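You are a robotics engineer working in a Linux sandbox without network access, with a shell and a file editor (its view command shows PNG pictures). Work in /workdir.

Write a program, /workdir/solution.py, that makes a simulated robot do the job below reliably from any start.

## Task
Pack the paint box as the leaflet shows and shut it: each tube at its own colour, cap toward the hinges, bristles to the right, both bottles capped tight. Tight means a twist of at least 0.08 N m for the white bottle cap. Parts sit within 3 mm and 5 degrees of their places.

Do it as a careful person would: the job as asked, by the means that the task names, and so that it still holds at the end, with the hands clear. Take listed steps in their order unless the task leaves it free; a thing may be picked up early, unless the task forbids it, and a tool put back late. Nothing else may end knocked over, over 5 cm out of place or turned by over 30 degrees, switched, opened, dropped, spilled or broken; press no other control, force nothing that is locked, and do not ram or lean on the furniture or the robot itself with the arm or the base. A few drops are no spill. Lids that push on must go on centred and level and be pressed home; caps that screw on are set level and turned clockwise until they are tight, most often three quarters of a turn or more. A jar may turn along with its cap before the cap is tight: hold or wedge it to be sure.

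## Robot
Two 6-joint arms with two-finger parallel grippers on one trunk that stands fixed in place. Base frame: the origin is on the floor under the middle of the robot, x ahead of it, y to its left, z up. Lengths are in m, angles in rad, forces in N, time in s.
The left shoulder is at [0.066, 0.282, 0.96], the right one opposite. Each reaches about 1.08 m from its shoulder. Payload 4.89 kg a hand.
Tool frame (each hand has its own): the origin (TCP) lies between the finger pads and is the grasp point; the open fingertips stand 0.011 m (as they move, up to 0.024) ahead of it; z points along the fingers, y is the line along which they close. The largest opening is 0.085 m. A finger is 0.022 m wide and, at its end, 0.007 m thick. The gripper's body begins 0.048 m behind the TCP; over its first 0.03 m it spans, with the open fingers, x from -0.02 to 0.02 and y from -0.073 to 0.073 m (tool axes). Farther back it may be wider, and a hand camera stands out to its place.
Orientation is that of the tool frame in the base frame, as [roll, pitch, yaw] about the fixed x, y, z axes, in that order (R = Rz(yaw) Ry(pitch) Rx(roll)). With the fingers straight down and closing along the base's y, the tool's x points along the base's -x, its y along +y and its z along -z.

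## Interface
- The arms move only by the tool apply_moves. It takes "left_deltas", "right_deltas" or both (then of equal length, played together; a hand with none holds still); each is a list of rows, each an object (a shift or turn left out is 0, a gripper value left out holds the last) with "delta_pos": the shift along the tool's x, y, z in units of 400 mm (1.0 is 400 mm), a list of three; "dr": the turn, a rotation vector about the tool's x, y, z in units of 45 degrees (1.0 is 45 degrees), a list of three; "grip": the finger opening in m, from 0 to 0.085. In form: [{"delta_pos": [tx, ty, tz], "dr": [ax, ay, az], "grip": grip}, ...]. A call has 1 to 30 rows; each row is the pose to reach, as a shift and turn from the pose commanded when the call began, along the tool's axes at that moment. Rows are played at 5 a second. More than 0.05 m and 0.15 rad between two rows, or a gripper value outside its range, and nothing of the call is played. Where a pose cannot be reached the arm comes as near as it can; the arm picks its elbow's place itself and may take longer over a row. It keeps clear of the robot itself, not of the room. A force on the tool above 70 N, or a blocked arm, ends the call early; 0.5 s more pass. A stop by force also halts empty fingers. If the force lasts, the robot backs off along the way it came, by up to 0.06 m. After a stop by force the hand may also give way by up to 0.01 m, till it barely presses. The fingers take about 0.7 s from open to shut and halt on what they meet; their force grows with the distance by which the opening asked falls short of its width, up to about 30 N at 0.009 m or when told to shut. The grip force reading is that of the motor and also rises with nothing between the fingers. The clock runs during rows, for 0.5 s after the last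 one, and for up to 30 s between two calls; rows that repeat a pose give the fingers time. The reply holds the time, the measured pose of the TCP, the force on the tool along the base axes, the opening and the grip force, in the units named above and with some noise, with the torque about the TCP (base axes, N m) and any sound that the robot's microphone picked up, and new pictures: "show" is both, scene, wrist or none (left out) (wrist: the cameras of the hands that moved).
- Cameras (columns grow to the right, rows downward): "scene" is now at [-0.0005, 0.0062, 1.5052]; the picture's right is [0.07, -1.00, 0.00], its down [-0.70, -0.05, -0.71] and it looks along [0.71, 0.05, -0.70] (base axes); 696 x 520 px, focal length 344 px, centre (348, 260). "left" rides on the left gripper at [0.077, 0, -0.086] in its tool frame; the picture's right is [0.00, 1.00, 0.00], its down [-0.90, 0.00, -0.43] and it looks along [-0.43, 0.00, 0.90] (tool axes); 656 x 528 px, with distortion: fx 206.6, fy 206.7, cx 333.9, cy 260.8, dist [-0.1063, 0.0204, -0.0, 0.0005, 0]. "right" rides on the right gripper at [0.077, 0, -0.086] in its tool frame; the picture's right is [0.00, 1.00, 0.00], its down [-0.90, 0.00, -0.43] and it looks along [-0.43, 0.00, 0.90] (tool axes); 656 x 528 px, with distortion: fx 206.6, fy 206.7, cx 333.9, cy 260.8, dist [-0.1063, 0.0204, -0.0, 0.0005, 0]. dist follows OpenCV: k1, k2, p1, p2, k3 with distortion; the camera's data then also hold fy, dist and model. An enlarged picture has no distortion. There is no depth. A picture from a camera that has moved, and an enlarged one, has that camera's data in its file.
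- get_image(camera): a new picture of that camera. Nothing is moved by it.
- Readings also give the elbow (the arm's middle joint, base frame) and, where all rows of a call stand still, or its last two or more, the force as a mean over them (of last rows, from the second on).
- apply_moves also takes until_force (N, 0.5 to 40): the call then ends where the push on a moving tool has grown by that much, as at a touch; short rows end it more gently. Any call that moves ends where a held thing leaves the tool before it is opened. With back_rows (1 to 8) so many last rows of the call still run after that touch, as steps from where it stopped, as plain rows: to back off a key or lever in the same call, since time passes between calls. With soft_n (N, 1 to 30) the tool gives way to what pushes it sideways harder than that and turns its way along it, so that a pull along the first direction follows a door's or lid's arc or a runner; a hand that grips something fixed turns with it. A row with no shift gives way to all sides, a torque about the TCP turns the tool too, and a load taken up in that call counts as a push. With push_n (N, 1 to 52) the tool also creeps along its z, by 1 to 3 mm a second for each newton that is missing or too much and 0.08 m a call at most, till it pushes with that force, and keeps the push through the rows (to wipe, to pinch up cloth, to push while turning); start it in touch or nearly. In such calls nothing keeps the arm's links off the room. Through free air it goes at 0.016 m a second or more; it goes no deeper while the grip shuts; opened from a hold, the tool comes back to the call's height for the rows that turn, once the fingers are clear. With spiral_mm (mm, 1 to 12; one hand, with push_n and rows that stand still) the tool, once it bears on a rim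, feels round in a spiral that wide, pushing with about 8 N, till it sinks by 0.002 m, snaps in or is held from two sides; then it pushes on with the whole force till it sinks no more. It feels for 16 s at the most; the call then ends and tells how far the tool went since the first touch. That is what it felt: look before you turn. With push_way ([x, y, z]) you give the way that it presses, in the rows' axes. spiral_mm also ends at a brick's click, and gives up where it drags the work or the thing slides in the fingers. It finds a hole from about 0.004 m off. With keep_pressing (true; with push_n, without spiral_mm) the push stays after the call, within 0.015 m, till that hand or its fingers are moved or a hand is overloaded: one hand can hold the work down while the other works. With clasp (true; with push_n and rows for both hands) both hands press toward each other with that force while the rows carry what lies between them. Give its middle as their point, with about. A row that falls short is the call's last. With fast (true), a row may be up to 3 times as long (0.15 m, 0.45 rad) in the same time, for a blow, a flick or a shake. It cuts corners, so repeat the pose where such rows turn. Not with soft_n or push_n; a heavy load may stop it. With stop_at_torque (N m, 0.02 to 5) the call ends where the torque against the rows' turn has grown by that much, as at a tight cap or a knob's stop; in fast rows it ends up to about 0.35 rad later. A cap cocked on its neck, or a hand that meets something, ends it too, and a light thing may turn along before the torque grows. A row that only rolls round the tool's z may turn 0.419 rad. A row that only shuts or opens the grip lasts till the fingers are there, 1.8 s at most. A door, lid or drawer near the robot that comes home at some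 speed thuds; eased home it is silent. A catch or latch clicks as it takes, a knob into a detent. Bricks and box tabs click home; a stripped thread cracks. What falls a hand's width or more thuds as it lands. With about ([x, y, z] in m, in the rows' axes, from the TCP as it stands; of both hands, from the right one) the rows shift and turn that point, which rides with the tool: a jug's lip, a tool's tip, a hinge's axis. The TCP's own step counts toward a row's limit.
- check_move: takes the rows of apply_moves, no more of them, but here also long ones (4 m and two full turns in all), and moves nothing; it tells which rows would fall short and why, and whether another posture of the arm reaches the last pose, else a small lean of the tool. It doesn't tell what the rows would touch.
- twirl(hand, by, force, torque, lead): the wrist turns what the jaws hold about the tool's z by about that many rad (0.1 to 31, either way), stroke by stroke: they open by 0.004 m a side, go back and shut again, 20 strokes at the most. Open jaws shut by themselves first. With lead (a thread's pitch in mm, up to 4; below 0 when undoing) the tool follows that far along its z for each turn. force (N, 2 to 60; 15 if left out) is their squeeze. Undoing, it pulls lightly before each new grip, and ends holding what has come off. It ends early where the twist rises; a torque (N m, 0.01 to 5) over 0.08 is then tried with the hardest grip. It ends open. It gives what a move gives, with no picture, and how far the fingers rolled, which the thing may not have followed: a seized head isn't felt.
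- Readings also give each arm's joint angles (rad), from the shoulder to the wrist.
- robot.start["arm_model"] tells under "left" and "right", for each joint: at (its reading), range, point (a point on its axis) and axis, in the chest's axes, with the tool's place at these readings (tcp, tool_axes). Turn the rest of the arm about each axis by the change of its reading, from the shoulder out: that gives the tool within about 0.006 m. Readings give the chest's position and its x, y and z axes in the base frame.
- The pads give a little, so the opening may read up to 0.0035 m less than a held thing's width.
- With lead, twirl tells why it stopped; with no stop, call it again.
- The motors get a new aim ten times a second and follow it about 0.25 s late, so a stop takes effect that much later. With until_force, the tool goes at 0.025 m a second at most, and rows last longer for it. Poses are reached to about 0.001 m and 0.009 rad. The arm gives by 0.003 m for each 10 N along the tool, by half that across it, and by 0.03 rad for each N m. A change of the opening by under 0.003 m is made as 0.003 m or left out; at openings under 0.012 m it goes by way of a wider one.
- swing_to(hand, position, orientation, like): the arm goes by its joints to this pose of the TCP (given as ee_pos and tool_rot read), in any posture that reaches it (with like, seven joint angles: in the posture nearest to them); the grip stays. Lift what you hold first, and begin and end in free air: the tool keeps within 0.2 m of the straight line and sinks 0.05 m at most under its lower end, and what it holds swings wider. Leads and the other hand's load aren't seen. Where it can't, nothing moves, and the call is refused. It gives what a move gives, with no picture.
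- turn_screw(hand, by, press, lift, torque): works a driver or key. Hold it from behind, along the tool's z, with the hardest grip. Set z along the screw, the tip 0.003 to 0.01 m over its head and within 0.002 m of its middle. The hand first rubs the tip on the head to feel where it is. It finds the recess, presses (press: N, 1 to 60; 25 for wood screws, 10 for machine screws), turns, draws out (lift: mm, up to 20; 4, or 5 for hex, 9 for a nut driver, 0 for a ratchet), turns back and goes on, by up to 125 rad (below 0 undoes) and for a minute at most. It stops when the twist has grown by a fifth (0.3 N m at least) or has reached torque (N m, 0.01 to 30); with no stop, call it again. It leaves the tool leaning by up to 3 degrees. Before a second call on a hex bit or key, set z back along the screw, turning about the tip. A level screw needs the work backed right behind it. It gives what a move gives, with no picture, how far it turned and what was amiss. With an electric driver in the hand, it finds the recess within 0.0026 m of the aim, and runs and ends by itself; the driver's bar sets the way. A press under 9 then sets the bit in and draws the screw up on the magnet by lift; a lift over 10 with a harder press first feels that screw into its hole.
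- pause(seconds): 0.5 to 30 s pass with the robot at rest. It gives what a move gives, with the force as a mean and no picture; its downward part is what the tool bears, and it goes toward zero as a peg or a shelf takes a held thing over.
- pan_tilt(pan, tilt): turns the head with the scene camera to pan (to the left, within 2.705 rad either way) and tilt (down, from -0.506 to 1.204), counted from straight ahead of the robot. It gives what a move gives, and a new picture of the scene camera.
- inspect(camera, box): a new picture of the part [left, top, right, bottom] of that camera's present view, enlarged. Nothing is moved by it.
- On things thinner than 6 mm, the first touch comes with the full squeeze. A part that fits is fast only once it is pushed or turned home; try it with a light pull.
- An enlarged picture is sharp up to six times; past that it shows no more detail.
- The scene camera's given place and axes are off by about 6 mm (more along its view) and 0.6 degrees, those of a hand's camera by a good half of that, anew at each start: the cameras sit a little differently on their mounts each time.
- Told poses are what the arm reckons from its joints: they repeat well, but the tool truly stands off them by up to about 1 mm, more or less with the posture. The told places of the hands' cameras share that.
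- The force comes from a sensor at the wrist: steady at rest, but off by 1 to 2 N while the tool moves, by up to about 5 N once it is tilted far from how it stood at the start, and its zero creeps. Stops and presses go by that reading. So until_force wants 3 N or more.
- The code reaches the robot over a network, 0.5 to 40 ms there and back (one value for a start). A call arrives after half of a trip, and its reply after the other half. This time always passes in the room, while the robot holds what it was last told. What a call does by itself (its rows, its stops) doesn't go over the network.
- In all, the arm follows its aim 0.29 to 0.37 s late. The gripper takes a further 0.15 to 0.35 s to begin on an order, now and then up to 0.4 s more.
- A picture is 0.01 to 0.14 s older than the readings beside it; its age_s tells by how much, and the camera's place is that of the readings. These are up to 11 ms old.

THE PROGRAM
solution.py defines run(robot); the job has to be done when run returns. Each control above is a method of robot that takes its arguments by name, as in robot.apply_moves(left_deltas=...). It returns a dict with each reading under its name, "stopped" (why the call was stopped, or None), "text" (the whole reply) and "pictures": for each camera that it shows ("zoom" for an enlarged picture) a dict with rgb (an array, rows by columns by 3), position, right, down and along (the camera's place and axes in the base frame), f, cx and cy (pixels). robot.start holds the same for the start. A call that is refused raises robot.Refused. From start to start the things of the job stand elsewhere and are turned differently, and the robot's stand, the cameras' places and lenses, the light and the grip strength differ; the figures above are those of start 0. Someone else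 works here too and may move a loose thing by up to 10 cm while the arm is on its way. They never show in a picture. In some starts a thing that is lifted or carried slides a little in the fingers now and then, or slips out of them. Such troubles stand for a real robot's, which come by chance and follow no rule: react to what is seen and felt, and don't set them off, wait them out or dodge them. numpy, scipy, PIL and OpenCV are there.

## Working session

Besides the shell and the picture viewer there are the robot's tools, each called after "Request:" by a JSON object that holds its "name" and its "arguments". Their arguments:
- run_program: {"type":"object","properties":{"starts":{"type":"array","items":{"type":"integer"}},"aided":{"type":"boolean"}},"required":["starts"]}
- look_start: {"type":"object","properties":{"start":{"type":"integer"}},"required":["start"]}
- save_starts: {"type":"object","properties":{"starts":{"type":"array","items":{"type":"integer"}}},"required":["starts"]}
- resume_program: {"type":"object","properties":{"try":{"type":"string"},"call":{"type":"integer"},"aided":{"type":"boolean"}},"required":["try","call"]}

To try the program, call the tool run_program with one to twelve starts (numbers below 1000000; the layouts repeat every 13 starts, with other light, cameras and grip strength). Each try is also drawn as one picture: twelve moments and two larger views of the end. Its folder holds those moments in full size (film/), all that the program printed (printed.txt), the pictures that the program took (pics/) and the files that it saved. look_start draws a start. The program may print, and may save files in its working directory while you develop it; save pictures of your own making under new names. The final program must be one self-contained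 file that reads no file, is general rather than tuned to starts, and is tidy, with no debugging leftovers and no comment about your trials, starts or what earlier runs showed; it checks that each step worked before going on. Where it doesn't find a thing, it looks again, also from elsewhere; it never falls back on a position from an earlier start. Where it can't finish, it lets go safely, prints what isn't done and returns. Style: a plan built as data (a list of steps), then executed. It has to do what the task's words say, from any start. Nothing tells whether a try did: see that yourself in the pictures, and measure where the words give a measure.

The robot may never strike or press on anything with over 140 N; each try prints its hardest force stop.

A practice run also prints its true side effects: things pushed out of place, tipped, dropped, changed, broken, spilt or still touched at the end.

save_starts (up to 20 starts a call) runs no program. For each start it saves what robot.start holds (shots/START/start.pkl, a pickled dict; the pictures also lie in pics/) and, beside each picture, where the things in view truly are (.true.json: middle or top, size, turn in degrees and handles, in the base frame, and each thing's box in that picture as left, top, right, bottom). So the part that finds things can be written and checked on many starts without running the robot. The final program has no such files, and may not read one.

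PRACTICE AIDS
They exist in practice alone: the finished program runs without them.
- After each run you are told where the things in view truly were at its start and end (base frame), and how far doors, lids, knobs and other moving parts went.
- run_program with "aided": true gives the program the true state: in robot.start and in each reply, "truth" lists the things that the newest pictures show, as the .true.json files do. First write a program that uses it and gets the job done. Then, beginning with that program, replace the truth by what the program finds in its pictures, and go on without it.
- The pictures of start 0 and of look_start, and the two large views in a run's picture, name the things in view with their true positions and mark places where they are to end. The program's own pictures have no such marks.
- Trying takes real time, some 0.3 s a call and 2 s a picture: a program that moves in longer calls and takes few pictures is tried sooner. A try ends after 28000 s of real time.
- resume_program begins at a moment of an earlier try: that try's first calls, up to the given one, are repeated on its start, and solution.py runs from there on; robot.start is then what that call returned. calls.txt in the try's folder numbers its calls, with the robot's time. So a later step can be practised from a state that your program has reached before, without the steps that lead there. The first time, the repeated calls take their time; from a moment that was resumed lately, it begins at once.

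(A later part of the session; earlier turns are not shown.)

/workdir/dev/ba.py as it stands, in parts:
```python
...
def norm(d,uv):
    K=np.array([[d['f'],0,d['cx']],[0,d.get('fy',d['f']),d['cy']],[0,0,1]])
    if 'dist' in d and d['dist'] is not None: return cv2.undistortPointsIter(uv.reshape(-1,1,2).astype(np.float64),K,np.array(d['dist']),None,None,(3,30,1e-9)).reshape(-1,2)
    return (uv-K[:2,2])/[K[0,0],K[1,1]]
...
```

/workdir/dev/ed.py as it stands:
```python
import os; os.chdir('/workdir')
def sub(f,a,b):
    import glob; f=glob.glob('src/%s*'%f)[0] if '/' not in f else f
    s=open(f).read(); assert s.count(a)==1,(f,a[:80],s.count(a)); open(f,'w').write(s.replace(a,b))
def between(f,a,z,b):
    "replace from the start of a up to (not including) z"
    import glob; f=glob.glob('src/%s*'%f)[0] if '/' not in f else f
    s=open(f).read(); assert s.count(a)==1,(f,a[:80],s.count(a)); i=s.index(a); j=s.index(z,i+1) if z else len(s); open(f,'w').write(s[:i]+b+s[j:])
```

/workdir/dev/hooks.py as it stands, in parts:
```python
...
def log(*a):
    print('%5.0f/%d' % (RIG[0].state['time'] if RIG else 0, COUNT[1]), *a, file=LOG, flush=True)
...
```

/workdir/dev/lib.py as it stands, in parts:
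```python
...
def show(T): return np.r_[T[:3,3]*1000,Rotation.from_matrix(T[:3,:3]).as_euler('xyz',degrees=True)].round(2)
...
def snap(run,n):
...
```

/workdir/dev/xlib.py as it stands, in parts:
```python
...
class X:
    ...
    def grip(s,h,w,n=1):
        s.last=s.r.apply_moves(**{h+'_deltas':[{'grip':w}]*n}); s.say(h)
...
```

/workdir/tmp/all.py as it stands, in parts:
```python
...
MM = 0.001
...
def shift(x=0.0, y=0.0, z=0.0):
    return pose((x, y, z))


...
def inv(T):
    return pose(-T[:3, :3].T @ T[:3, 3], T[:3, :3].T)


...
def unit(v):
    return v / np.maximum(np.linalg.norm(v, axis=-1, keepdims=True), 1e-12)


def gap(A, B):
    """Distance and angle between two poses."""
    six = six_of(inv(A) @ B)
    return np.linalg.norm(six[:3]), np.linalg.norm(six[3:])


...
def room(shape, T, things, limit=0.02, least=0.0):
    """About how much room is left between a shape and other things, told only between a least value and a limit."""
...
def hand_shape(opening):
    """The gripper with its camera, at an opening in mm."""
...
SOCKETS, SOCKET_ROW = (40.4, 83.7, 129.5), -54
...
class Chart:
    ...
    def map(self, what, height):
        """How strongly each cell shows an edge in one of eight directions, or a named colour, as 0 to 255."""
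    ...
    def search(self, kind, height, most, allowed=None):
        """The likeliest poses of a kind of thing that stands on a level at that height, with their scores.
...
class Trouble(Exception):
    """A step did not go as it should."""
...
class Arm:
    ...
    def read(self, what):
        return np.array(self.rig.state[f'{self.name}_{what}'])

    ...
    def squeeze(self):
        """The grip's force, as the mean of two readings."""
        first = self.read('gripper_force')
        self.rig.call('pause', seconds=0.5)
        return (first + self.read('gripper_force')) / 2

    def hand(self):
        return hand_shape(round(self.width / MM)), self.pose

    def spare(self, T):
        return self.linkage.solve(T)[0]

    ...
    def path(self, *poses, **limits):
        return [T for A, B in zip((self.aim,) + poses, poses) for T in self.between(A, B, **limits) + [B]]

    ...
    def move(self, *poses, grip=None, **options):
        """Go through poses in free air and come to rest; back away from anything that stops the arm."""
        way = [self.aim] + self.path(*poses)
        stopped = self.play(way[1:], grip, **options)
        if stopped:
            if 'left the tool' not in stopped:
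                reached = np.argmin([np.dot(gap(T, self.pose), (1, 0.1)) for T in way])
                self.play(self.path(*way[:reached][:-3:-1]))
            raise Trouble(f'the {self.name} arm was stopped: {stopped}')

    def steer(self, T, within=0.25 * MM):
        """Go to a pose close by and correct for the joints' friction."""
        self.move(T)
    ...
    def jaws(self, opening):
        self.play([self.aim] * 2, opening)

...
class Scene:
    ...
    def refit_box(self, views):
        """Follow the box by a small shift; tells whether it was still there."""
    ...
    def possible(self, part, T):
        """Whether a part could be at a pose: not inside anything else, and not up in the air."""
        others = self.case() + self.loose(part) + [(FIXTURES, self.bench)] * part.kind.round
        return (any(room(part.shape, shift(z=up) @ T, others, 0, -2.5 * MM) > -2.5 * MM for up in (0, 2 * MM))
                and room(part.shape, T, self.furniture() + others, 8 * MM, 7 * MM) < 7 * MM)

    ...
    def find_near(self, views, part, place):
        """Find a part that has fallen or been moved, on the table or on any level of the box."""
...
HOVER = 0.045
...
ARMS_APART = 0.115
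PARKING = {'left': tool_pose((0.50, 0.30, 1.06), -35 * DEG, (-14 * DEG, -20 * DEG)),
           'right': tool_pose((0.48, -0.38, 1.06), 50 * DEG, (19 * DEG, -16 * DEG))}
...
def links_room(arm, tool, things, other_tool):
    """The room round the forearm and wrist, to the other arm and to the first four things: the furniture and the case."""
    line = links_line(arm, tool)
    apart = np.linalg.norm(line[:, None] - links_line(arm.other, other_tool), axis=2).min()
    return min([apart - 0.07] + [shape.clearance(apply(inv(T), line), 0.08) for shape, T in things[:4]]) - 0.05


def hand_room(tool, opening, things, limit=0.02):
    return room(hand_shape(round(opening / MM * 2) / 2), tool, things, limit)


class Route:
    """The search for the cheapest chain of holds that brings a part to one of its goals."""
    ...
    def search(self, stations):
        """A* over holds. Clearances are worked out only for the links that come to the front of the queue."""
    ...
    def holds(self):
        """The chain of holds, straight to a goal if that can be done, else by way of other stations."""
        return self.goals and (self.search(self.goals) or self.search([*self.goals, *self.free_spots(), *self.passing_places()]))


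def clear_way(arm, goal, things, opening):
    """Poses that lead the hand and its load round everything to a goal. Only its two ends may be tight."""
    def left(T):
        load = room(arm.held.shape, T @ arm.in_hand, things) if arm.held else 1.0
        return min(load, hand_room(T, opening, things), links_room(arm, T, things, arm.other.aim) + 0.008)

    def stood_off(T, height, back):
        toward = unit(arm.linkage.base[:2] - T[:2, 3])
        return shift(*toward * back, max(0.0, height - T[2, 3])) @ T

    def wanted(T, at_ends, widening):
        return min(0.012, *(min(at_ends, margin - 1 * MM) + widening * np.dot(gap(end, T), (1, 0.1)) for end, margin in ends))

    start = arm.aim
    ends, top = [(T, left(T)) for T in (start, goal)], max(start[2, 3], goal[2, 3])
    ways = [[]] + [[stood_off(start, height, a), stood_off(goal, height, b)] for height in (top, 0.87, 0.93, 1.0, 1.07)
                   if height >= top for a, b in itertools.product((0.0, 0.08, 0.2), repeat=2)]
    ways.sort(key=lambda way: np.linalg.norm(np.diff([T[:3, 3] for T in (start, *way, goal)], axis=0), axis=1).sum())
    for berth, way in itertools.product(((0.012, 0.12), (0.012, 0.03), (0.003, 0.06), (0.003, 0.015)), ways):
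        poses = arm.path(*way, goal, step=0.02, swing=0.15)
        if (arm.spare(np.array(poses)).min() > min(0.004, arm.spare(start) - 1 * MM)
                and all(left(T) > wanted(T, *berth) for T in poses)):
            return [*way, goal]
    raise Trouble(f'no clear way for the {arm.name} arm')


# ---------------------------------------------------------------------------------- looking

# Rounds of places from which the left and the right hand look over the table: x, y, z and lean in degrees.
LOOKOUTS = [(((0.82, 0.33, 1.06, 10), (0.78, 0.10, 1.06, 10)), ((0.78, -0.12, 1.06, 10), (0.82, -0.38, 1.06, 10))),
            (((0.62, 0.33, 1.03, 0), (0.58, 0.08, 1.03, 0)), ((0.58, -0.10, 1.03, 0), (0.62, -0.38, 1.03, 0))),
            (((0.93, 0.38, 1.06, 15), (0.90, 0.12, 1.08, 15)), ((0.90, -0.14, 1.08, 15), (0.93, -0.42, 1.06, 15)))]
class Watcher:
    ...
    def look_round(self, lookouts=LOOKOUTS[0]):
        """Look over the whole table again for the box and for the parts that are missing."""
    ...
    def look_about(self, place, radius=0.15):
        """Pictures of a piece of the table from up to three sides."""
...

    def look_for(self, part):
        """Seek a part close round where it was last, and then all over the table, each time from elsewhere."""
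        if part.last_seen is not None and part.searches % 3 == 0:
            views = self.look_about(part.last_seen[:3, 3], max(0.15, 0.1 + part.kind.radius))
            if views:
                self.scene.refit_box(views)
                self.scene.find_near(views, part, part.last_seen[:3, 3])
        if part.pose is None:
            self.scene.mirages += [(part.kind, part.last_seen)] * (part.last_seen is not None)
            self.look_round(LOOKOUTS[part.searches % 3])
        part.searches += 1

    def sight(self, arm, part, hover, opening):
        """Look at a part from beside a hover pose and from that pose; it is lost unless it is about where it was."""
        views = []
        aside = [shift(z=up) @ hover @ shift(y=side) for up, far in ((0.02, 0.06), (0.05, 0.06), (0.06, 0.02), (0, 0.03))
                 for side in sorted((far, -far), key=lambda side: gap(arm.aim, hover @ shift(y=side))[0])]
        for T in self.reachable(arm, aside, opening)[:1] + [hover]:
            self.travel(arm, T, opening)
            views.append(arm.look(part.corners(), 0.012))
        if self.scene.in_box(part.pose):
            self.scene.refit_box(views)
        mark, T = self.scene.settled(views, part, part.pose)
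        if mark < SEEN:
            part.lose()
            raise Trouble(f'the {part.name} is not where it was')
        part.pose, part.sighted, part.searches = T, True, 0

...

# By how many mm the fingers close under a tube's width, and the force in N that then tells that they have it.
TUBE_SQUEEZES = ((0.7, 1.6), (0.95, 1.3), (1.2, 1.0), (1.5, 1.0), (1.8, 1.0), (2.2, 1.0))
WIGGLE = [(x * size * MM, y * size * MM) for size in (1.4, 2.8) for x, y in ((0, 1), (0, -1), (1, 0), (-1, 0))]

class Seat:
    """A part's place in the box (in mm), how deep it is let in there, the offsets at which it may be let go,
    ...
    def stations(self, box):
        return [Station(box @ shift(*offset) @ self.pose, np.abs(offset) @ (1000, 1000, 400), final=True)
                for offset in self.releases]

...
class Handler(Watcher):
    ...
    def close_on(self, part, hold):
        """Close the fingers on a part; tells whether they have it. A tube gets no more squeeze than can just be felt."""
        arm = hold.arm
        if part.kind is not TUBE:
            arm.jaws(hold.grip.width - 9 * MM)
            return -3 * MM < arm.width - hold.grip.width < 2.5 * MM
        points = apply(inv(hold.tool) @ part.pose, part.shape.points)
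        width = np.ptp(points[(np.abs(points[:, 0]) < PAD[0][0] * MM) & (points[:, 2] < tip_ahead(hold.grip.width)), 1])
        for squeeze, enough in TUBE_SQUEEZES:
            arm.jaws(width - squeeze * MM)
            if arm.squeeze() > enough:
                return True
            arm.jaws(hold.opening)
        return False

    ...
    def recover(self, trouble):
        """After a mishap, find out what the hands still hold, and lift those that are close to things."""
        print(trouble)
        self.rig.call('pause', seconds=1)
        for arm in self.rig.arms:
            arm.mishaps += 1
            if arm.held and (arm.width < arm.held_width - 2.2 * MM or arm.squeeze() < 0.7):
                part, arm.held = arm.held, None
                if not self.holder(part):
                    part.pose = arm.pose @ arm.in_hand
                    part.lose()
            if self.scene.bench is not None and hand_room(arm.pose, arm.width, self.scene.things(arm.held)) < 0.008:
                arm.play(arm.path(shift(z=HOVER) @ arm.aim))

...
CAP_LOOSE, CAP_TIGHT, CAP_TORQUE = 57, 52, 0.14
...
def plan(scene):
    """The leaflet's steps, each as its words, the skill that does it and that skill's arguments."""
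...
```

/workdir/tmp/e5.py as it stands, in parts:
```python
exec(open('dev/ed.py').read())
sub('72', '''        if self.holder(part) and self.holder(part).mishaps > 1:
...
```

```bash
cd /workdir
cat > solution.py <<'EOF'
def run(robot):
    for k in range(2):
        r = robot.pause(seconds=0.5)
        print(r['left_gripper_width'], r['left_gripper_force'], r['left_ee_pos'])
    r = robot.inspect(camera='left', box=[160, 200, 490, 466])
    print([(a['name'], a['centre']) for a in r.get('truth', []) if 'umber' in a['name']])
EOF
```

```text
(no output)
```

Request:
{"name": "resume_program", "arguments": {"try": "039_start79", "call": 230, "aided": true}}

```text
start 79: the program ran to its end; ended at 333 s after 3 calls; force stops 0; side effects: paints umber is still touched; picture: runs/040_start79/film.png
truly, at the start (base frame, m): walnut paint box middle [0.822, 0.012, 0.771], turned -91.0 degrees; small white paint tube middle [0.891, 0.348, 0.758], turned -86.0 degrees; small yellow paint tube middle [0.75, 0.29, 0.758], turned -86.0 degrees; small ochre paint tube middle [0.888, 0.226, 0.758], turned -91.0 degrees; small orange paint tube middle [0.753, 0.412, 0.758], turned -96.0 degrees; small crimson paint tube middle [0.89, 0.287, 0.758], turned -96.0 degrees; small violet paint tube middle [0.748, 0.229, 0.758], turned -96.0 degrees; small blue paint tube middle [0.751, 0.351, 0.758], turned -91.0 degrees; small umber paint tube middle [0.909, 0.461, 0.746], turned 105.0 degrees; tube keeper bar middle [0.663, 0.101, 0.759], turned -93.0 degrees; box divider middle [0.893, -0.385, 0.767], turned -91.0 degrees; box dipper middle [0.936, -0.472, 0.755], turned 53.0 degrees; square medium bottle middle [0.902, -0.219, 0.777], turned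 -121.0 degrees; square medium bottle middle [0.91, -0.324, 0.777], turned -166.0 degrees; short black brush middle [0.685, -0.29, 0.768], turned -91.0 degrees; short black brush middle [0.725, -0.291, 0.768], turned -91.0 degrees
truly, at the end (base frame, m): walnut paint box middle [0.822, 0.012, 0.771], turned -91.0 degrees; small white paint tube middle [0.87, 0.136, 0.764], turned -91.0 degrees; small yellow paint tube middle [0.871, 0.101, 0.764], turned -91.0 degrees; small ochre paint tube middle [0.869, 0.066, 0.764], turned -92.0 degrees; small orange paint tube middle [0.869, 0.029, 0.764], turned -92.0 degrees; small crimson paint tube middle [0.868, -0.007, 0.764], turned -92.0 degrees; small violet paint tube middle [0.867, -0.043, 0.764], turned -91.0 degrees; small blue paint tube middle [0.866, -0.079, 0.764], turned -91.0 degrees; small umber paint tube middle [0.905, 0.488, 0.781], turned 105.0 degrees; tube keeper bar middle [0.663, 0.101, 0.759], turned -93.0 degrees; box divider middle [0.893, -0.385, 0.767], turned -91.0 degrees; box dipper middle [0.936, -0.472, 0.755], turned 53.0 degrees; square medium bottle middle [0.902, -0.219, 0.777], turned -121.0 degrees; square medium bottle middle [0.91, -0.324, 0.777], turned -166.0 degrees; short black brush middle [0.685, -0.29, 0.768], turned -91.0 degrees; short black brush middle [0.725, -0.291, 0.768], turned -91.0 degrees
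0.0216 1.4 [0.885, 0.4824, 0.8141]
0.0216 1.5 [0.885, 0.4824, 0.8142]
[('small umber paint tube', [0.905, 0.488, 0.781])]
```

```bash
cd /workdir && cat > dev/t83.py <<'EOF'
import glob,re,numpy as np,collections
rows=[]; ramps=collections.defaultdict(list)
for f in sorted(glob.glob('runs/03[5-9]*/log.txt')):
    step=None; seq=[]; lean=None; want=False
    for l in open(f):
        m=re.search(r'== step (\d+)',l)
        if m: step=int(m.group(1)); seq=[]
        if not(step and 2<=step<=9): continue
        m=re.search(r'route .*? tube \d+s (\w)\S* y(\S+) l(\S+)/(\S+)',l)
        if m and not want: lean=np.hypot(float(m.group(3)),float(m.group(4))); seq=[]
        m=re.search(r'jaws ([\d.]+) -> ([\d.]+) ([\d.]+)',l)
        if m and 10<float(m.group(1))<23: seq.append(tuple(map(float,m.groups()))); want=True
        elif m and float(m.group(1))<30: want=False
        m=re.search(r'load v\d+ \[(.*?)\] \[(.*?)\]',l)
        if m and want and seq:
            a=np.array(m.group(2).split(),float); rows.append((seq[-1][2],len(seq),abs(a[4]),lean,f[5:-8],step)); ramps[f[5:-8]].append('/'.join('%.1f'%s[2] for s in seq)); want=False
A=np.array([r[:4] for r in rows],float); print(len(A))
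for lo,hi in ((0,1.4),(1.4,1.7),(1.7,2),(2,2.3),(2.3,2.6),(2.6,3),(3,5)):
    k=(A[:,0]>=lo)&(A[:,0]<hi); print(lo,hi,k.sum(),'droop>3:',(A[k,2]>3).sum(),'>10:',(A[k,2]>10).sum())
print([r for r in rows if r[2]>3])
for k,v in list(ramps.items())[-22:]: print(k,*v)
EOF
python3 dev/t83.py
```

```text
273
0 1.4 1 droop>3: 0 >10: 0
1.4 1.7 22 droop>3: 2 >10: 0
1.7 2 47 droop>3: 2 >10: 2
2 2.3 70 droop>3: 0 >10: 0
2.3 2.6 70 droop>3: 0 >10: 0
2.6 3 45 droop>3: 1 >10: 1
3 5 18 droop>3: 0 >10: 0
[(1.8, 20, np.float64(21.6), np.float64(5.0), '037_start60', 2), (1.8, 1, np.float64(23.5), np.float64(15.0), '037_start60', 2), (1.6, 1, np.float64(6.6), np.float64(24.758836806279895), '039_start66', 9), (1.4, 1, np.float64(4.0), np.float64(15.132745950421556), '039_start69', 7), (2.6, 1, np.float64(15.9), np.float64(19.79898987322333), '039_start71', 9)]
037_start50 2.3 0.6/2.9 1.3/3.0 1.3/3.1 0.5/3.3 0.8/2.6 0.7/2.4 0.8/2.7
037_start51 2.2 0.7/1.8 0.6/2.4 2.8 0.6/2.5 0.3/1.7 0.6/1.9 1.1/1.8
037_start53 2.5 0.7/2.5 1.4/2.8 0.8/2.3 2.4 1.1/1.9 1.1/2.8
037_start60 0.1/0.0/0.3/0.0/1.1/0.0/0.1/0.1/0.0/0.0/0.8/1.3/2.3/0.0/0.1/0.1/0.0/0.2/1.0/1.8 1.8
037_start61 2.3 1.3/2.8 0.1/2.8 2.5 0.0/2.3 0.6/2.4 0.2/3.0 1.3/2.0
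037_start76 0.1/2.5 0.4/0.2/2.2 0.2/0.3/2.5 1.2/0.3/1.8 1.1/0.6/2.3 1.4/0.3/2.2 1.3/0.3/2.3 1.3/0.4/2.8
038_start53 1.7 1.1/2.4 0.9/2.8 0.3/2.9 1.1/3.0 3.1 0.8/2.6
038_start59 1.3/2.6 0.7/2.4 0.9/2.2 0.6/2.0 0.8/2.6 0.2/1.8 0.3/2.9 1.6/2.7
038_start60 0.8/2.4 0.9/1.5 0.6/2.3 0.4/2.4 0.0/2.3 0.7/2.7 0.9/2.3 0.2/2.1
038_start61 2.0 0.0/2.7 0.6/2.2 0.7/1.9 0.3/2.0 0.4/2.5 0.6/1.9 0.3/1.9
038_start63 0.7/2.1 0.8/2.4 0.7/2.1 1.9 0.6/2.4 0.7/2.3 0.6/2.3 1.0/2.3
038_start64 1.1/2.3 0.3/1.5 0.8/2.1 2.1 0.4/2.0 2.1 0.2/1.5 1.0/2.2
038_start67 1.1/2.6 0.7/2.8 0.3/2.3 0.3/1.7 0.5/1.8 0.6/2.3 0.5/2.0 0.1/1.9
038_start68 2.0 1.1/2.0 0.8/2.2 0.1/2.6 1.3/2.1 0.4/2.1 0.3/2.6 0.2/2.0
039_start53 2.2 0.9/2.6 0.9/3.2 0.9/2.9 0.3/2.4 2.9 0.5/2.5 1.3/2.8
039_start65 2.0 0.6/2.3 0.7/2.0 0.4/2.4 1.4/2.7 0.9/2.2 1.8 0.8/2.0
039_start66 1.6/1.8 0.3/2.3 0.8/2.0 1.9 0.5/1.6 0.7/1.2/1.9 0.2/1.7 1.6 1.7/2.1
039_start69 1.2/2.1 0.9/2.3 0.1/1.6 1.0/2.1 1.1/2.3 1.4 0.7/1.8 1.3/2.0 0.4/2.3
039_start70 1.6 0.4/2.2 0.6/2.0 0.3/1.7 0.2/1.4 0.1/1.6 0.4/1.7 0.3/2.2
039_start71 1.8 0.9/2.3 0.1/2.3 0.3/2.4 0.4/2.5 2.7 1.3/2.9 2.6
039_start75 1.4/3.0 0.8/2.1 0.7/2.0 0.6/2.1 0.6/1.4 1.6 1.5/2.1 0.5/2.2
039_start79 1.8 0.5/2.0 0.1/2.3 0.6/2.2 0.9/2.1 0.2/2.7 0.2/2.2
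```

```bash
cd /workdir && grep -n "def name_paints" -B12 -A14 src/*.py | cut -d- -f3- | cut -c1-170; grep -n "^def grade" -A26 src/*.py | cut -d- -f3- | cut -c1-170; grep -n "^def room" -A22 src/*.py | cut -d- -f3- | cut -c1-170; grep -n "PAINTS =" -A6 src/*.py | cut -c1-200
```

```text
                ways = np.round((angles + yaw) / (np.pi / 8)).astype(int) % 8
                score = self.gather(list(zip(edges, ways.tolist())), T) * self.gather(faces, T)
                np.putmask(yaws, score > best, yaw)
                np.maximum(best, score, out=best)
            if allowed:
                best *= allowed(places)
            peaks = np.argwhere((best == cv2.dilate(best, np.ones((15, 15)))) & (best > 0.03))
            found += [(best[i, j], pose((*places[i, j], height)) @ turn('z', yaws[i, j]) @ resting)
                      for i, j in peaks[np.argsort(-best[tuple(peaks.T)])[:most]]]
        return sorted(found, key=lambda pair: -pair[0])


src/35_search.py:161:def name_paints(seen, paints):
    """Which of the paints each of these tints is, no paint twice."""
    distances = np.linalg.norm((np.array(seen)[:, None] - [PAINTS[paint] for paint in paints]) * (0.4, 1, 1), axis=2)
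    return [paints[index] for index in linear_sum_assignment(distances ** 2)[1]]
src/35_search.py:24:def grade(views, shape, T, paint='paint', known=()):
    """From 0 to 1, how well the views bear out a shape at a pose: by its edges, and by its colours."""
    agreement = {}
    for view in views:
        seen, names = surface_tints(view, shape, T)
        shadows = SHADOWS if gap(view.camera, T)[0] < 0.24 else SHADOWS[:1]
        for name in set(names) - {'any'}:
            alike = likeness(seen[names == name] - shadows[:, None], paint if name == 'paint' else name)
            agreement.setdefault(name, []).extend(alike.max(0))
    if not agreement:
        return 0.0
    colour = np.average([np.mean(a) for a in agreement.values()], weights=[len(a) ** 0.5 for a in agreement.values()])
    return support(views, shape, T, known) * min(1.0, colour / 0.7)


@functools.lru_cache(maxsize=None)
def stencil(kind, lie):
    """What a thing shows from above: edge points with their directions, and face points with their colours."""
    T = kind.lies[lie][0]
    blank = {'rgb': np.zeros((500, 500, 3), np.uint8), 'f': 240 * 3 / kind.radius, 'cx': 250, 'cy': 250}
    view = View(blank, pose((0, 0, 3)) @ turn('x', np.pi))
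    index, _, normals, _ = outline(view, kind.shape, T)
    edges, angles = apply(T, kind.shape.points[index]), np.arctan2(-normals[:, 1], normals[:, 0])
    rays = view.rays(np.mgrid[0:500:4, 0:500:4].reshape(2, -1).T)
    reach, which, _ = kind.shape.cast(apply(inv(T), view.camera[:3, 3]), rays @ T[:3, :3])
    names = np.array([solid.colour for solid in kind.shape.solids] + ['any'])[which]
    faces = []
src/10_geom.py:152:def room(shape, T, things, limit=0.02, least=0.0):
    """About how much room is left between a shape and other things, told only between a least value and a limit."""
    for other, U in things:
        between = inv(U) @ T
        corners = apply(between, shape.corners)
        if np.all(corners.max(0) > other.low.min(0) - limit) and np.all(corners.min(0) < other.high.max(0) + limit):
            limit = other.clearance(apply(between, shape.points), limit) if limit > least else limit
            limit = shape.clearance(apply(inv(between), other.points), limit) if limit > least else limit
    return limit
src/35_search.py:5:PAINTS = {'white': (0.42, 0.03, 0.02), 'yellow': (0.05, 0.17, 1.14), 'ochre': (0, 0.28, 0.5),
src/35_search.py-6-          'orange': (-0.24, 0.76, 0.48), 'crimson': (-0.34, 0.78, -0.1), 'violet': (-0.36, 0.34, -0.55),
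src/35_search.py-7-          'blue': (-0.5, -0.42, -0.48), 'umber': (-0.55, 0.25, 0.16)}
src/35_search.py-8-TINTS = {**PAINTS, 'mat': (-0.1, 0, 0), 'label': (0.1, 0.06, 0.07), 'black': (-1.0, 0.04, 0.01),
src/35_search.py-9-         'amber': (-0.75, 0.49, 0.53), 'beech': (-0.15, 0.23, 0.28), 'walnut': (-0.65, 0.27, 0.17),
src/35_search.py-10-         'bristle': (0.05, 0.14, 0.2), 'steel': (-0.2, 0.06, 0.08)}
src/35_search.py-11-EITHER = {'paint': list(PAINTS), 'mirror': ['steel', 'beech']}
```

Request:
{"name": "resume_program", "arguments": {"try": "039_start79", "call": 234, "aided": false}}

```text
start 79: the program ran to its end; ended at 349 s after 3 calls; force stops 0; side effects: paints umber broken; picture: runs/041_start79/film.png
truly, at the start (base frame, m): walnut paint box middle [0.822, 0.012, 0.771], turned -91.0 degrees; small white paint tube middle [0.891, 0.348, 0.758], turned -86.0 degrees; small yellow paint tube middle [0.75, 0.29, 0.758], turned -86.0 degrees; small ochre paint tube middle [0.888, 0.226, 0.758], turned -91.0 degrees; small orange paint tube middle [0.753, 0.412, 0.758], turned -96.0 degrees; small crimson paint tube middle [0.89, 0.287, 0.758], turned -96.0 degrees; small violet paint tube middle [0.748, 0.229, 0.758], turned -96.0 degrees; small blue paint tube middle [0.751, 0.351, 0.758], turned -91.0 degrees; small umber paint tube middle [0.909, 0.461, 0.746], turned 105.0 degrees; tube keeper bar middle [0.663, 0.101, 0.759], turned -93.0 degrees; box divider middle [0.893, -0.385, 0.767], turned -91.0 degrees; box dipper middle [0.936, -0.472, 0.755], turned 53.0 degrees; square medium bottle middle [0.902, -0.219, 0.777], turned -121.0 degrees; square medium bottle middle [0.91, -0.324, 0.777], turned -166.0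 degrees; short black brush middle [0.685, -0.29, 0.768], turned -91.0 degrees; short black brush middle [0.725, -0.291, 0.768], turned -91.0 degrees
truly, at the end (base frame, m): walnut paint box middle [0.822, 0.012, 0.771], turned -91.0 degrees; small white paint tube middle [0.87, 0.136, 0.764], turned -91.0 degrees; small yellow paint tube middle [0.871, 0.101, 0.764], turned -91.0 degrees; small ochre paint tube middle [0.869, 0.066, 0.764], turned -92.0 degrees; small orange paint tube middle [0.869, 0.029, 0.764], turned -92.0 degrees; small crimson paint tube middle [0.868, -0.007, 0.764], turned -92.0 degrees; small violet paint tube middle [0.867, -0.043, 0.764], turned -91.0 degrees; small blue paint tube middle [0.866, -0.079, 0.764], turned -91.0 degrees; small umber paint tube middle [0.889, 0.445, 0.757], turned 139.0 degrees; tube keeper bar middle [0.663, 0.101, 0.759], turned -93.0 degrees; box divider middle [0.893, -0.385, 0.767], turned -91.0 degrees; box dipper middle [0.936, -0.472, 0.755], turned 53.0 degrees; square medium bottle middle [0.902, -0.219, 0.777], turned -121.0 degrees; square medium bottle middle [0.91, -0.324, 0.777], turned -166.0 degrees; short black brush middle [0.685, -0.29, 0.768], turned -91.0 degrees; short black brush middle [0.725, -0.291, 0.768], turned -91.0 degrees
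0.0281 0.0 [0.7814, 0.2699, 0.8236]
0.0281 0.0 [0.7814, 0.2699, 0.8236]
[]
```

```bash
cd /workdir
for s in 69 66 53 70; do echo "=== $s"; grep -n -B5 -A5 TROUBLE runs/039_start$s/log.txt | cut -d- -f2- | cut -c1-190 | grep -v "jaws 85"; done
```

```text
=== 69
  228/168   load v51 [44, 73] [ -1.7  -0.1  10.9   0.  -33.3  -0.4] err [ 0.1 -0.5 -0.3]
  228/168 route violet tube 7s 
  247/170    > apply_moves stopped in row 25 (left hand): touch
  247/170   feel 2.1 [0.3 0.4 2.1] [-0.3  0.4 -1.5]
  248/171   jaws 27.1 -> 26.9 0.0 [-0.2  0.6 -2.2]
113:  249/172 TROUBLE there is no way to move the violet tube [87, 86] [44, 73]
  258/179   box v54 True [ 1.  -0.9  0.5 -0.  -0.  -0.1]
  258/179   find_near v54 violet tube [9, 9, 9, 27] [771.2 359.9 758.6   7.9   0.  -91.6] err [ 0.2 -0.1  0.6]
  258/179 route violet tube 0s l(0.79,0.36) y-2 l-0/-15 o12 c0.2 | l(0.89,0.06) y-2 l-1/-15 o6 c0.8
  269/183   settled v56 violet tube [86, 86, 85] [-0.   0.3 -0.5 -0.  -0.  -0.1]
  269/183     err [ 0.6 -0.1  0.2]
=== 66
  300/222   box v61 True [-0.   0.2 -0.3 -0.   0.  -0. ]
  300/222 seated blue tube True [87] [-0.3  0.2  0.6 -0.2 -0.1 -0. ] err [ 0.5 -0.3 -1. ]
  300/222 == step 9 lay the umber tube in its slot
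  300/222 route umber tube 1s 
  300/222   drag None
144:  300/222 TROUBLE there is no way to move the umber tube [75, 87] [80, 87]
  312/229   box v64 False [0. 0. 0. 0. 0. 0.]
  312/229   find_near v64 umber tube [10, 10, 13, 17] [909.2 459.3 746.6   7.9   0.  105.2] err [ 0.2 -0.7  0.6]
  312/229 route umber tube 1s 
  312/229   drag ('left', array([ 909.4,  457.2,  786.1, -179.4,  -20. ,   88.2]), array([ 0.9, 30. ,  0. ]))
  325/233   settled v66 umber tube [86, 86, 74] [ 0.6  0.7 -0.4  0.  -0.  -0.1]
-
  409/280   box v77 True [ 0.2  0.3  0.1 -0.   0.   0. ]
  409/281   load v78 [38, 80] [ -2.1   0.   18.8   0.2 -53.8  -0.1] err [ 0.5 -0.8  0.7]
  409/281 route umber tube 8s 
  433/284   feel -0.4 [-0.5  0.5 -0.4] [ 0.6 -0.2  0.7]
  435/285   jaws 27.1 -> 27.4 0.0 [0.1 0.  0.5]
184:  436/286 TROUBLE there is no way to move the umber tube [86, 85] [38, 80]
  452/295   box v81 True [ 1.1 -1.  -0.5  0.  -0.  -0.3]
  452/295   find_near v81 umber tube [85, 85, 86, 86] [774.9 239.4 758.1   7.9   0.  -25.7] err [-0.1 -0.6  0.1]
  452/295 route umber tube 1s r(0.78,0.26) y64 l27/-13 o12 c0.8 | r(0.88,-0.12) y-2 l-1/-30 o3 c1.5
  466/300   settled v83 umber tube [84, 84, 84] [ 0.4  0.6 -0.  -0.   0.   0. ]
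-
  580/382     err [-0.2 -1.2  0. ]
  588/387   feel -0.3 [ 0.4  0.3 -0.3] [ 0.3 -0.1 -1.3]
  590/388   jaws 23.0 -> 31.8 18.8 [ 1.2  0.1 -0.1]
  591/389 route dipper 1s r^(0.65,0.01) y-164 l38/43 o6 c2.6 | l^(0.60,0.02) y5 l-12/-50 o12 c1.8 | l(0.77,-0.02) y58 l-34/21 o6 c1.4
  594/390    > apply_moves stopped in row 7 (right hand): the held thing left the tool; the commanded pose is now the measured one
248:  594/390 TROUBLE the right arm was stopped: stopped in row 7 (right hand): the held thing left the tool; the commanded pose is now the measured one [50, 64] [50, 64]
  606/397   box v109 False [0. 0. 0. 0. 0. 0.]
  606/397   find_near v109 dipper [22, 23, 24, 27] False 
  651/407   box v113 True [ 0.4 -0.5  1.5 -0.   0.   0.2]
  651/407   found v113 ('dipper', [962.0, -497.0, 752.0])
  651/407 route dipper 4s r(0.95,-0.50) y-2 l-1/-51 o12 c1.7 | r(0.84,-0.31) y-47 l29/28 o6 c1.9 | r(0.81,-0.27) y-47 l-29/-28 o12 c1.1 | r(0.77,-0.04) y-61 l44/24 o6 c1.8
=== 53
  260/199   box v55 True [ 0.  -0.2 -0.6  0.  -0.   0.1]
  260/199 seated blue tube True [86] [ 0.1 -0.4  0.8 -0.2  0.1 -0.2] err [0.6 0.8 0.8]
  260/199 == step 9 lay the umber tube in its slot
  260/199 route umber tube 1s 
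  260/199   drag None
125:  260/199 TROUBLE there is no way to move the umber tube [85, 86] [78, 86]
  272/206   box v58 False [0. 0. 0. 0. 0. 0.]
  272/206   find_near v58 umber tube [11, 11, 11, 15] [908.7 461.5 746.6   7.9   0.  105.4] err [-0.3  1.5  0.6]
  272/206 route umber tube 1s 
  272/206   drag ('left', array([ 910.1,  458.9,  784.6, -180. ,    0. ,   88.7]), array([-14.4,  26.3,  -0. ]))
  284/210   settled v60 umber tube [87, 87, 87] [ 0.3 -0.2 -0.1  0.  -0.  -0.1]
-
  368/261 seated umber tube True [77] [-0.1 -0.4 -0.1 -0.2 -0.2 -1.5] err [-0.5 -0.4 -0.1]
  368/261 == step 10 lay the keeper bar over the tubes
  368/261 route keeper bar 2s l(0.66,0.07) y87 l-0/-7 o12 c11.8 | l(0.83,-0.02) y89 l-0/-7 o6 c12.0
  382/267   settled v73 keeper bar [29, 0, 29] [-4.3 -1.1  5.  -0.6  0.   0.1]
167:  382/267 TROUBLE the keeper bar is not where it was [0, 29] [43, 48]
  394/274   box v76 True [-0.6  1.2 -0.4  0.  -0.   0.1]
  394/274   find_near v76 keeper bar [63, 63, 63, 63] [699.5 142.3 764.1 104.7  -0.4  87.6] err [-2.5  2.3  5.1]
  394/274 route keeper bar 2s l(0.68,0.17) y-93 l-2/-46 o3 c17.2 | l(0.82,-0.02) y89 l-1/-29 o6 c14.4
  417/278   settled v78 keeper bar [55, 55, 55] [-1.9 -0.8  1.3 -1.1 -0.3 -0.6]
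  417/278     err [-1.5  0.5  4. ]
=== 70
  693/451   settled v123 cap [46, 48, 65] [ 0.3 -0.3 -0.   0.  -0.  -0. ]
  693/451     
  700/456   feel 0.2 [-0.   0.1  0.2] [ 0.6 -0.8  0.3]
  702/457   jaws 16.0 -> 15.6 0.0 [ 0.1 -0.8  0.3]
  703/458   jaws 37.0 -> 36.7 0.1 [ 0.4 -0.7  0.5]
285:  704/459 TROUBLE the fingers did not close on the cap [48, 65] [48, 65]
  706/460 route cap 0s r(0.84,-0.27) y-0 l0/10 o12 c0.1 | r(0.77,-0.12) y-0 l0/10 o6 c0.1
  710/464   settled v125 cap [4, 4, 4] [ 15.3  13.7   0.  180.    0.   -0. ]
288:  710/464 TROUBLE the cap is not where it was [4, 4] [4, 4]
  723/471   box v128 True [ 0.2  0.   0.3 -0.   0.  -0. ]
  723/471   find_near v128 cap [23, 29, 29, 57] [ 804.9 -358.4  759.1    0.     0.   -90.1] 
  723/471 route cap 0s r(0.80,-0.36) y-0 l0/-0 o12 c0.0 | r(0.77,-0.12) y-0 l0/0 o6 c0.0
  749/475   settled v130 cap [48, 50, 64] [ 0.1 -0.4 -0.1 -0.  -0.   0. ]
  749/475     
```

```bash
cd /workdir && grep -E " (orange|crimson|violet|blue|umber) [0-9.]+ [0-9]|load" runs/025_start29/log.txt | cut -c1-250; python3 - <<'EOF'
import glob,re,collections
c=collections.defaultdict(list)
for f in sorted(glob.glob('/workdir/runs/0[23]*/log.txt')):
    if f.split('/')[-2]<'027': continue
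    step=None; seq=[]
    for l in open(f):
        m=re.search(r'== step (\d+)',l)
        if m: step=int(m.group(1)); seq=[]
        if not(step and 2<=step<=9): continue
        if 'route' in l: seq=[]
        m=re.search(r'jaws ([\d.]+) -> ([\d.]+) ([\d.]+)',l)
        if m and 10<float(m.group(1))<23: seq.append(m.groups()); c[len(seq)].append((float(m.group(3)),float(m.group(2))-float(m.group(1)),f.split('/')[-2]))
import numpy as np
for k,v in sorted(c.items()): print(k,len(v),np.percentile([a[0] for a in v],[0,10,50,90,100]),np.percentile([a[1] for a in v],[0,50,100]).round(1), [a for a in v if a[1]>1.6])
EOF
```

```text
  181/113 orange 19 20.9/8 19.6/0 19.6/0 19.6/3 19.6/1 19.6/1 19.6/0 19.6/2 19.6/1 19.6/0 19.6/0 19.6/2
  185/115   load v3 [60, 60] [-0.2 -1.   0.1 -0.  -0.   0.1] err [ 0.8 -0.6  0.4]
  235/148 crimson 18 19.6/9 19.6/6 27.5/0 18.4/1 18.4/0 18.4/0 18.4/0 18.4/0 18.4/0 18.4/0 18.4/0 18.4/0
  291/183 violet 17 23.6/1 16.7/1 17.3/0 17.3/0 17.3/0 17.3/0 17.3/0 17.3/0 17.3/0 17.3/0 17.3/0 17.3/0
  347/218 blue 19.5 21.6/6 19.6/0 20.0/0 20.0/0 20.0/0 20.0/0 20.0/0 20.0/0 20.0/0 20.0/0 20.0/0 20.0/0
  400/253 umber 20 21.2/4 21.2/4 21.2/4 21.2/4 21.2/4 21.2/4 21.2/5 21.2/4 21.2/4 21.2/4 21.2/4 21.2/4
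  405/255   load v15 [87, 88] [ 0.2  0.1  0.2 -0.  -0.   0.2] err [1.2 0.7 0.3]
1 323 [0.   0.2  0.8  2.38 4.1 ] [-0.5  0.7  3.6] [(2.1, 3.6000000000000014, '028_start40')]
2 254 [0.  1.5 2.2 2.9 3.4] [-0.4  0.8  5.9] [(2.7, 5.899999999999999, '028_start40')]
3 17 [0.   0.1  1.8  2.38 2.8 ] [-0.2  0.5  1.2] []
4 8 [0.   0.   0.   1.07 2.4 ] [0.1 0.5 1.1] []
5 7 [0.   0.   0.2  1.44 1.5 ] [-0.1  0.4  0.8] []
6 5 [0.   0.32 1.   2.84 3.2 ] [0.4 0.5 1.4] []
```

```bash
cd /workdir && cat > tmp/e.py <<'EOF'
exec(open('dev/ed.py').read())
sub('72', '''# By how many mm the fingers close under a tube's width, and the force in N that then tells that they have it.
TUBE_SQUEEZES = ((0.7, 1.6), (0.95, 1.3), (1.2, 1.0), (1.5, 1.0), (1.8, 1.0), (2.2, 1.0))
''', '''# The fingers close under a tube's width in small steps, until the force in N is just enough to carry it level.
TUBE_SQUEEZES, TUBE_FORCE = np.arange(0.7, 2.3, 0.25) * MM, 2.0
''')
sub('72', '''A tube gets no more squeeze than can just be felt."""''', '''A tube dents, so it gets only a light squeeze."""''')
sub('72', '''        for squeeze, enough in TUBE_SQUEEZES:
            arm.jaws(width - squeeze * MM)
            if arm.squeeze() > enough:''', '''        for squeeze in TUBE_SQUEEZES:
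            arm.jaws(width - squeeze)
            if arm.squeeze() > TUBE_FORCE:''')
sub('72', '''            if arm.held and (arm.width < arm.held_width - 2.2 * MM or arm.squeeze() < 0.7):''', '''            if arm.lost_load():''')
sub('50', '''    def hand(self):''', '''    def lost_load(self):
        return self.held and (self.width < self.held_width - 2.2 * MM or self.read('gripper_force') < 1 and self.squeeze() < 0.5)

    def hand(self):''')
sub('50', '''            raise Trouble(f'the {self.name} arm was stopped: {stopped}')
''', '''            raise Trouble(f'the {self.name} arm was stopped: {stopped}')
        if self.lost_load():
            raise Trouble(f'the {self.held.name} has slipped out of the fingers')
''')
between('60', 'def clear_way(', None, '''def clear_way(arm, goal, things, opening):
    """Poses that lead the hand and its load round everything to a goal.

    Only the ends of the way may be tight, and if it can be had, the load gets room to sag in the fingers.
    """
    def left(T, sag):
        load = room(arm.held.shape, T @ arm.in_hand, things, 0.02 + sag) - sag if arm.held else 1.0
        return min(load, hand_room(T, opening, things), links_room(arm, T, things, arm.other.aim) + 0.008)

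    def stood_off(T, height, back):
        toward = unit(arm.linkage.base[:2] - T[:2, 3])
        return shift(*toward * back, max(0.0, height - T[2, 3])) @ T

    start = arm.aim
    top = max(start[2, 3], goal[2, 3])
    ways = [[]] + [[stood_off(start, height, a), stood_off(goal, height, b)] for height in (top, 0.87, 0.93, 1.0, 1.07)
                   if height >= top for a, b in itertools.product((0.0, 0.08, 0.2), repeat=2)]
    ways.sort(key=lambda way: np.linalg.norm(np.diff([T[:3, 3] for T in (start, *way, goal)], axis=0), axis=1).sum())
    paths = [(way, arm.path(*way, goal, step=0.02, swing=0.15)) for way in ways]
    for sag, at_ends, widening in BERTHS:
        ends = [(T, min(at_ends, left(T, sag) - 1 * MM)) for T in (start, goal)]
        for way, poses in paths:
            wanted = (min(0.012, *(margin + widening * np.dot(gap(end, T), (1, 0.1)) for end, margin in ends)) for T in poses)
            if (arm.spare(np.array(poses)).min() > min(0.004, arm.spare(start) - 1 * MM)
                    and all(left(T, sag) > least for T, least in zip(poses, wanted))):
                return [*way, goal]
    raise Trouble(f'no clear way for the {arm.name} arm')
''')
sub('60', '''PARKING = {''', '''# Ever tighter berths for a way: the load's room to sag, the room at the ends, and how fast it widens from there.
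BERTHS = ((0.03, 0.012, 0.4), (0, 0.012, 0.12), (0, 0.012, 0.03), (0, 0.003, 0.06), (0, 0.003, 0.015))
PARKING = {''')
between('70', '    def look_for(', '    def sight(', '''    def look_for(self, part):
        """Seek a part close round where it was last, in the box, and then all over the table, each time from elsewhere."""
        for T in (part.last_seen, self.scene.box) if part.last_seen is not None and part.searches % 3 == 0 else ():
            views = part.pose is None and self.look_about(T[:3, 3], max(0.15, 0.1 + part.kind.radius))
            if views:
                self.scene.refit_box(views)
                self.scene.find_near(views, part, T[:3, 3])
        if part.pose is None:
            self.scene.mirages += [(part.kind, part.last_seen)] * (part.last_seen is not None)
            self.look_round(LOOKOUTS[part.searches % 3])
        part.searches += 1

''')
sub('55', '''        return (any(room(part.shape, shift(z=up) @ T, others, 0, -2.5 * MM) > -2.5 * MM for up in (0, 2 * MM))
''', '''        return (all(gap(T, U)[0] > 6 * MM for shape, U in others if shape is part.shape)
                and any(room(part.shape, shift(z=up) @ T, others, 0, -2.5 * MM) > -2.5 * MM for up in (0, 2 * MM))
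''')
EOF
python3 tmp/e.py; cat > dev/t84.py <<'EOF'
exec(open('dev/t79.py').read().split("if __name__")[0])
for run,steps in (('039_start79',(2,5,8)),('039_start65',(3,9,10,11,12,13,15,17))):
  for st in steps:
    pk=snap(run,st); S=pk.scene; step=plan(S)[st]; p=step[2]; seat=step[3] if isinstance(step[3],Seat) else Seat((step[3], SOCKET_ROW, CAP_LOOSE), 6)
    h=Route(S,pk.rig.arms,p,seat.stations(S.box)).holds(); A=h[0].arm; A.other.aim=PARKING[A.other.name]
    A.aim=shift(z=HOVER)@h[0].tool; A.held=p; A.in_hand=inv(h[0].tool)@p.pose
    things=S.things(p)+[(hand_shape(85),A.other.aim)]; goal=shift(z=HOVER)@h[1].tool; t0=time.time()
    w=clear_way(A,goal,things,h[0].grip.width); t=time.time()-t0; P=A.path(*w,step=.02)
    print(run,st,p.name,'%.1fs'%t,[show(T)[:3].round().tolist() for T in [A.aim]+w],np.array([room(p.shape,T@A.in_hand,things,.08)*1000 for T in P])[::max(1,len(P)//12)].round())
EOF
python3 dev/t84.py
```

```text
039_start79 2 white tube 1.0s [[915.0, 349.0, 828.0], [915.0, 349.0, 870.0], [819.0, 162.0, 870.0], [895.0, 136.0, 836.0]] [24. 41. 62. 62. 62. 60. 55. 54. 58. 57. 27. 23. 20. 18. 18. 18. 16. 14. 13. 11. 10. 10.]
039_start79 5 orange tube 0.7s [[776.0, 410.0, 828.0], [776.0, 410.0, 870.0], [892.0, 28.0, 870.0], [892.0, 28.0, 836.0]] [24. 61. 59. 59. 39. 36. 29. 20. 18. 22. 42. 40. 37. 15.]
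039_start79 8 blue tube 0.7s [[771.0, 351.0, 828.0], [771.0, 351.0, 930.0], [818.0, -39.0, 930.0], [887.0, -80.0, 836.0]] [56. 80. 80. 80. 80. 80. 80. 80. 80. 80. 45. 28.]
039_start65 3 yellow tube 0.5s [[791.0, 368.0, 825.0], [791.0, 368.0, 870.0], [827.0, 194.0, 870.0], [904.0, 172.0, 835.0]] [24. 28. 32. 32. 29. 61. 28. 24. 20. 19. 19. 21. 24. 24. 23. 22. 20. 26. 15. 15.]
039_start65 9 umber tube 4.5s [[935.0, 479.0, 829.0], [935.0, 479.0, 870.0], [819.0, -4.0, 870.0], [889.0, -43.0, 836.0]] [25. 71. 59. 80. 47. 18. 25. 50. 45. 44. 40. 14.]
039_start65 10 keeper bar 0.5s [[655.0, 44.0, 825.0], [587.0, 87.0, 930.0], [769.0, 148.0, 930.0], [844.0, 119.0, 848.0]] [45. 76. 80. 80. 80. 80. 80. 80. 78. 80. 80. 80. 80. 57. 30.]
039_start65 11 divider 0.5s [[885.0, -312.0, 837.0], [885.0, -312.0, 930.0], [774.0, 78.0, 930.0], [774.0, 78.0, 842.0]] [52. 80. 80. 80. 80. 80. 80. 68. 64. 74. 80. 80. 80. 80. 80. 48. 13.]
039_start65 12 dipper 0.5s [[821.0, -411.0, 822.0], [821.0, -411.0, 870.0], [552.0, 56.0, 870.0], [609.0, 112.0, 811.0]] [49. 71. 52. 47. 37. 37. 36. 47. 53. 56. 75. 51. 24.]
039_start65 13 bottle 0.4s [[957.0, -206.0, 839.0], [879.0, -225.0, 844.0], [770.0, 5.0, 844.0], [770.0, 5.0, 844.0]] [28. 30. 34. 42. 38. 38. 37. 31. 26. 30. 36. 23. 13. 13. 13. 13. 16. 26. 13. 13. 13. 13.]
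039_start65 15 cap 0.2s [[817.0, -129.0, 823.0], [817.0, -129.0, 930.0], [771.0, 6.0, 930.0], [771.0, 6.0, 874.0]] [37. 42. 55. 60. 78. 80. 80. 80. 80. 80. 80. 80. 80. 80. 80. 80. 76. 57. 39. 39.]
039_start65 17 brush 0.5s [[758.0, -197.0, 831.0], [698.0, -144.0, 930.0], [802.0, 180.0, 930.0], [802.0, 180.0, 847.0]] [52. 61. 68. 80. 80. 80. 80. 80. 80. 80. 80. 80. 80. 80. 68. 50. 33.]
```

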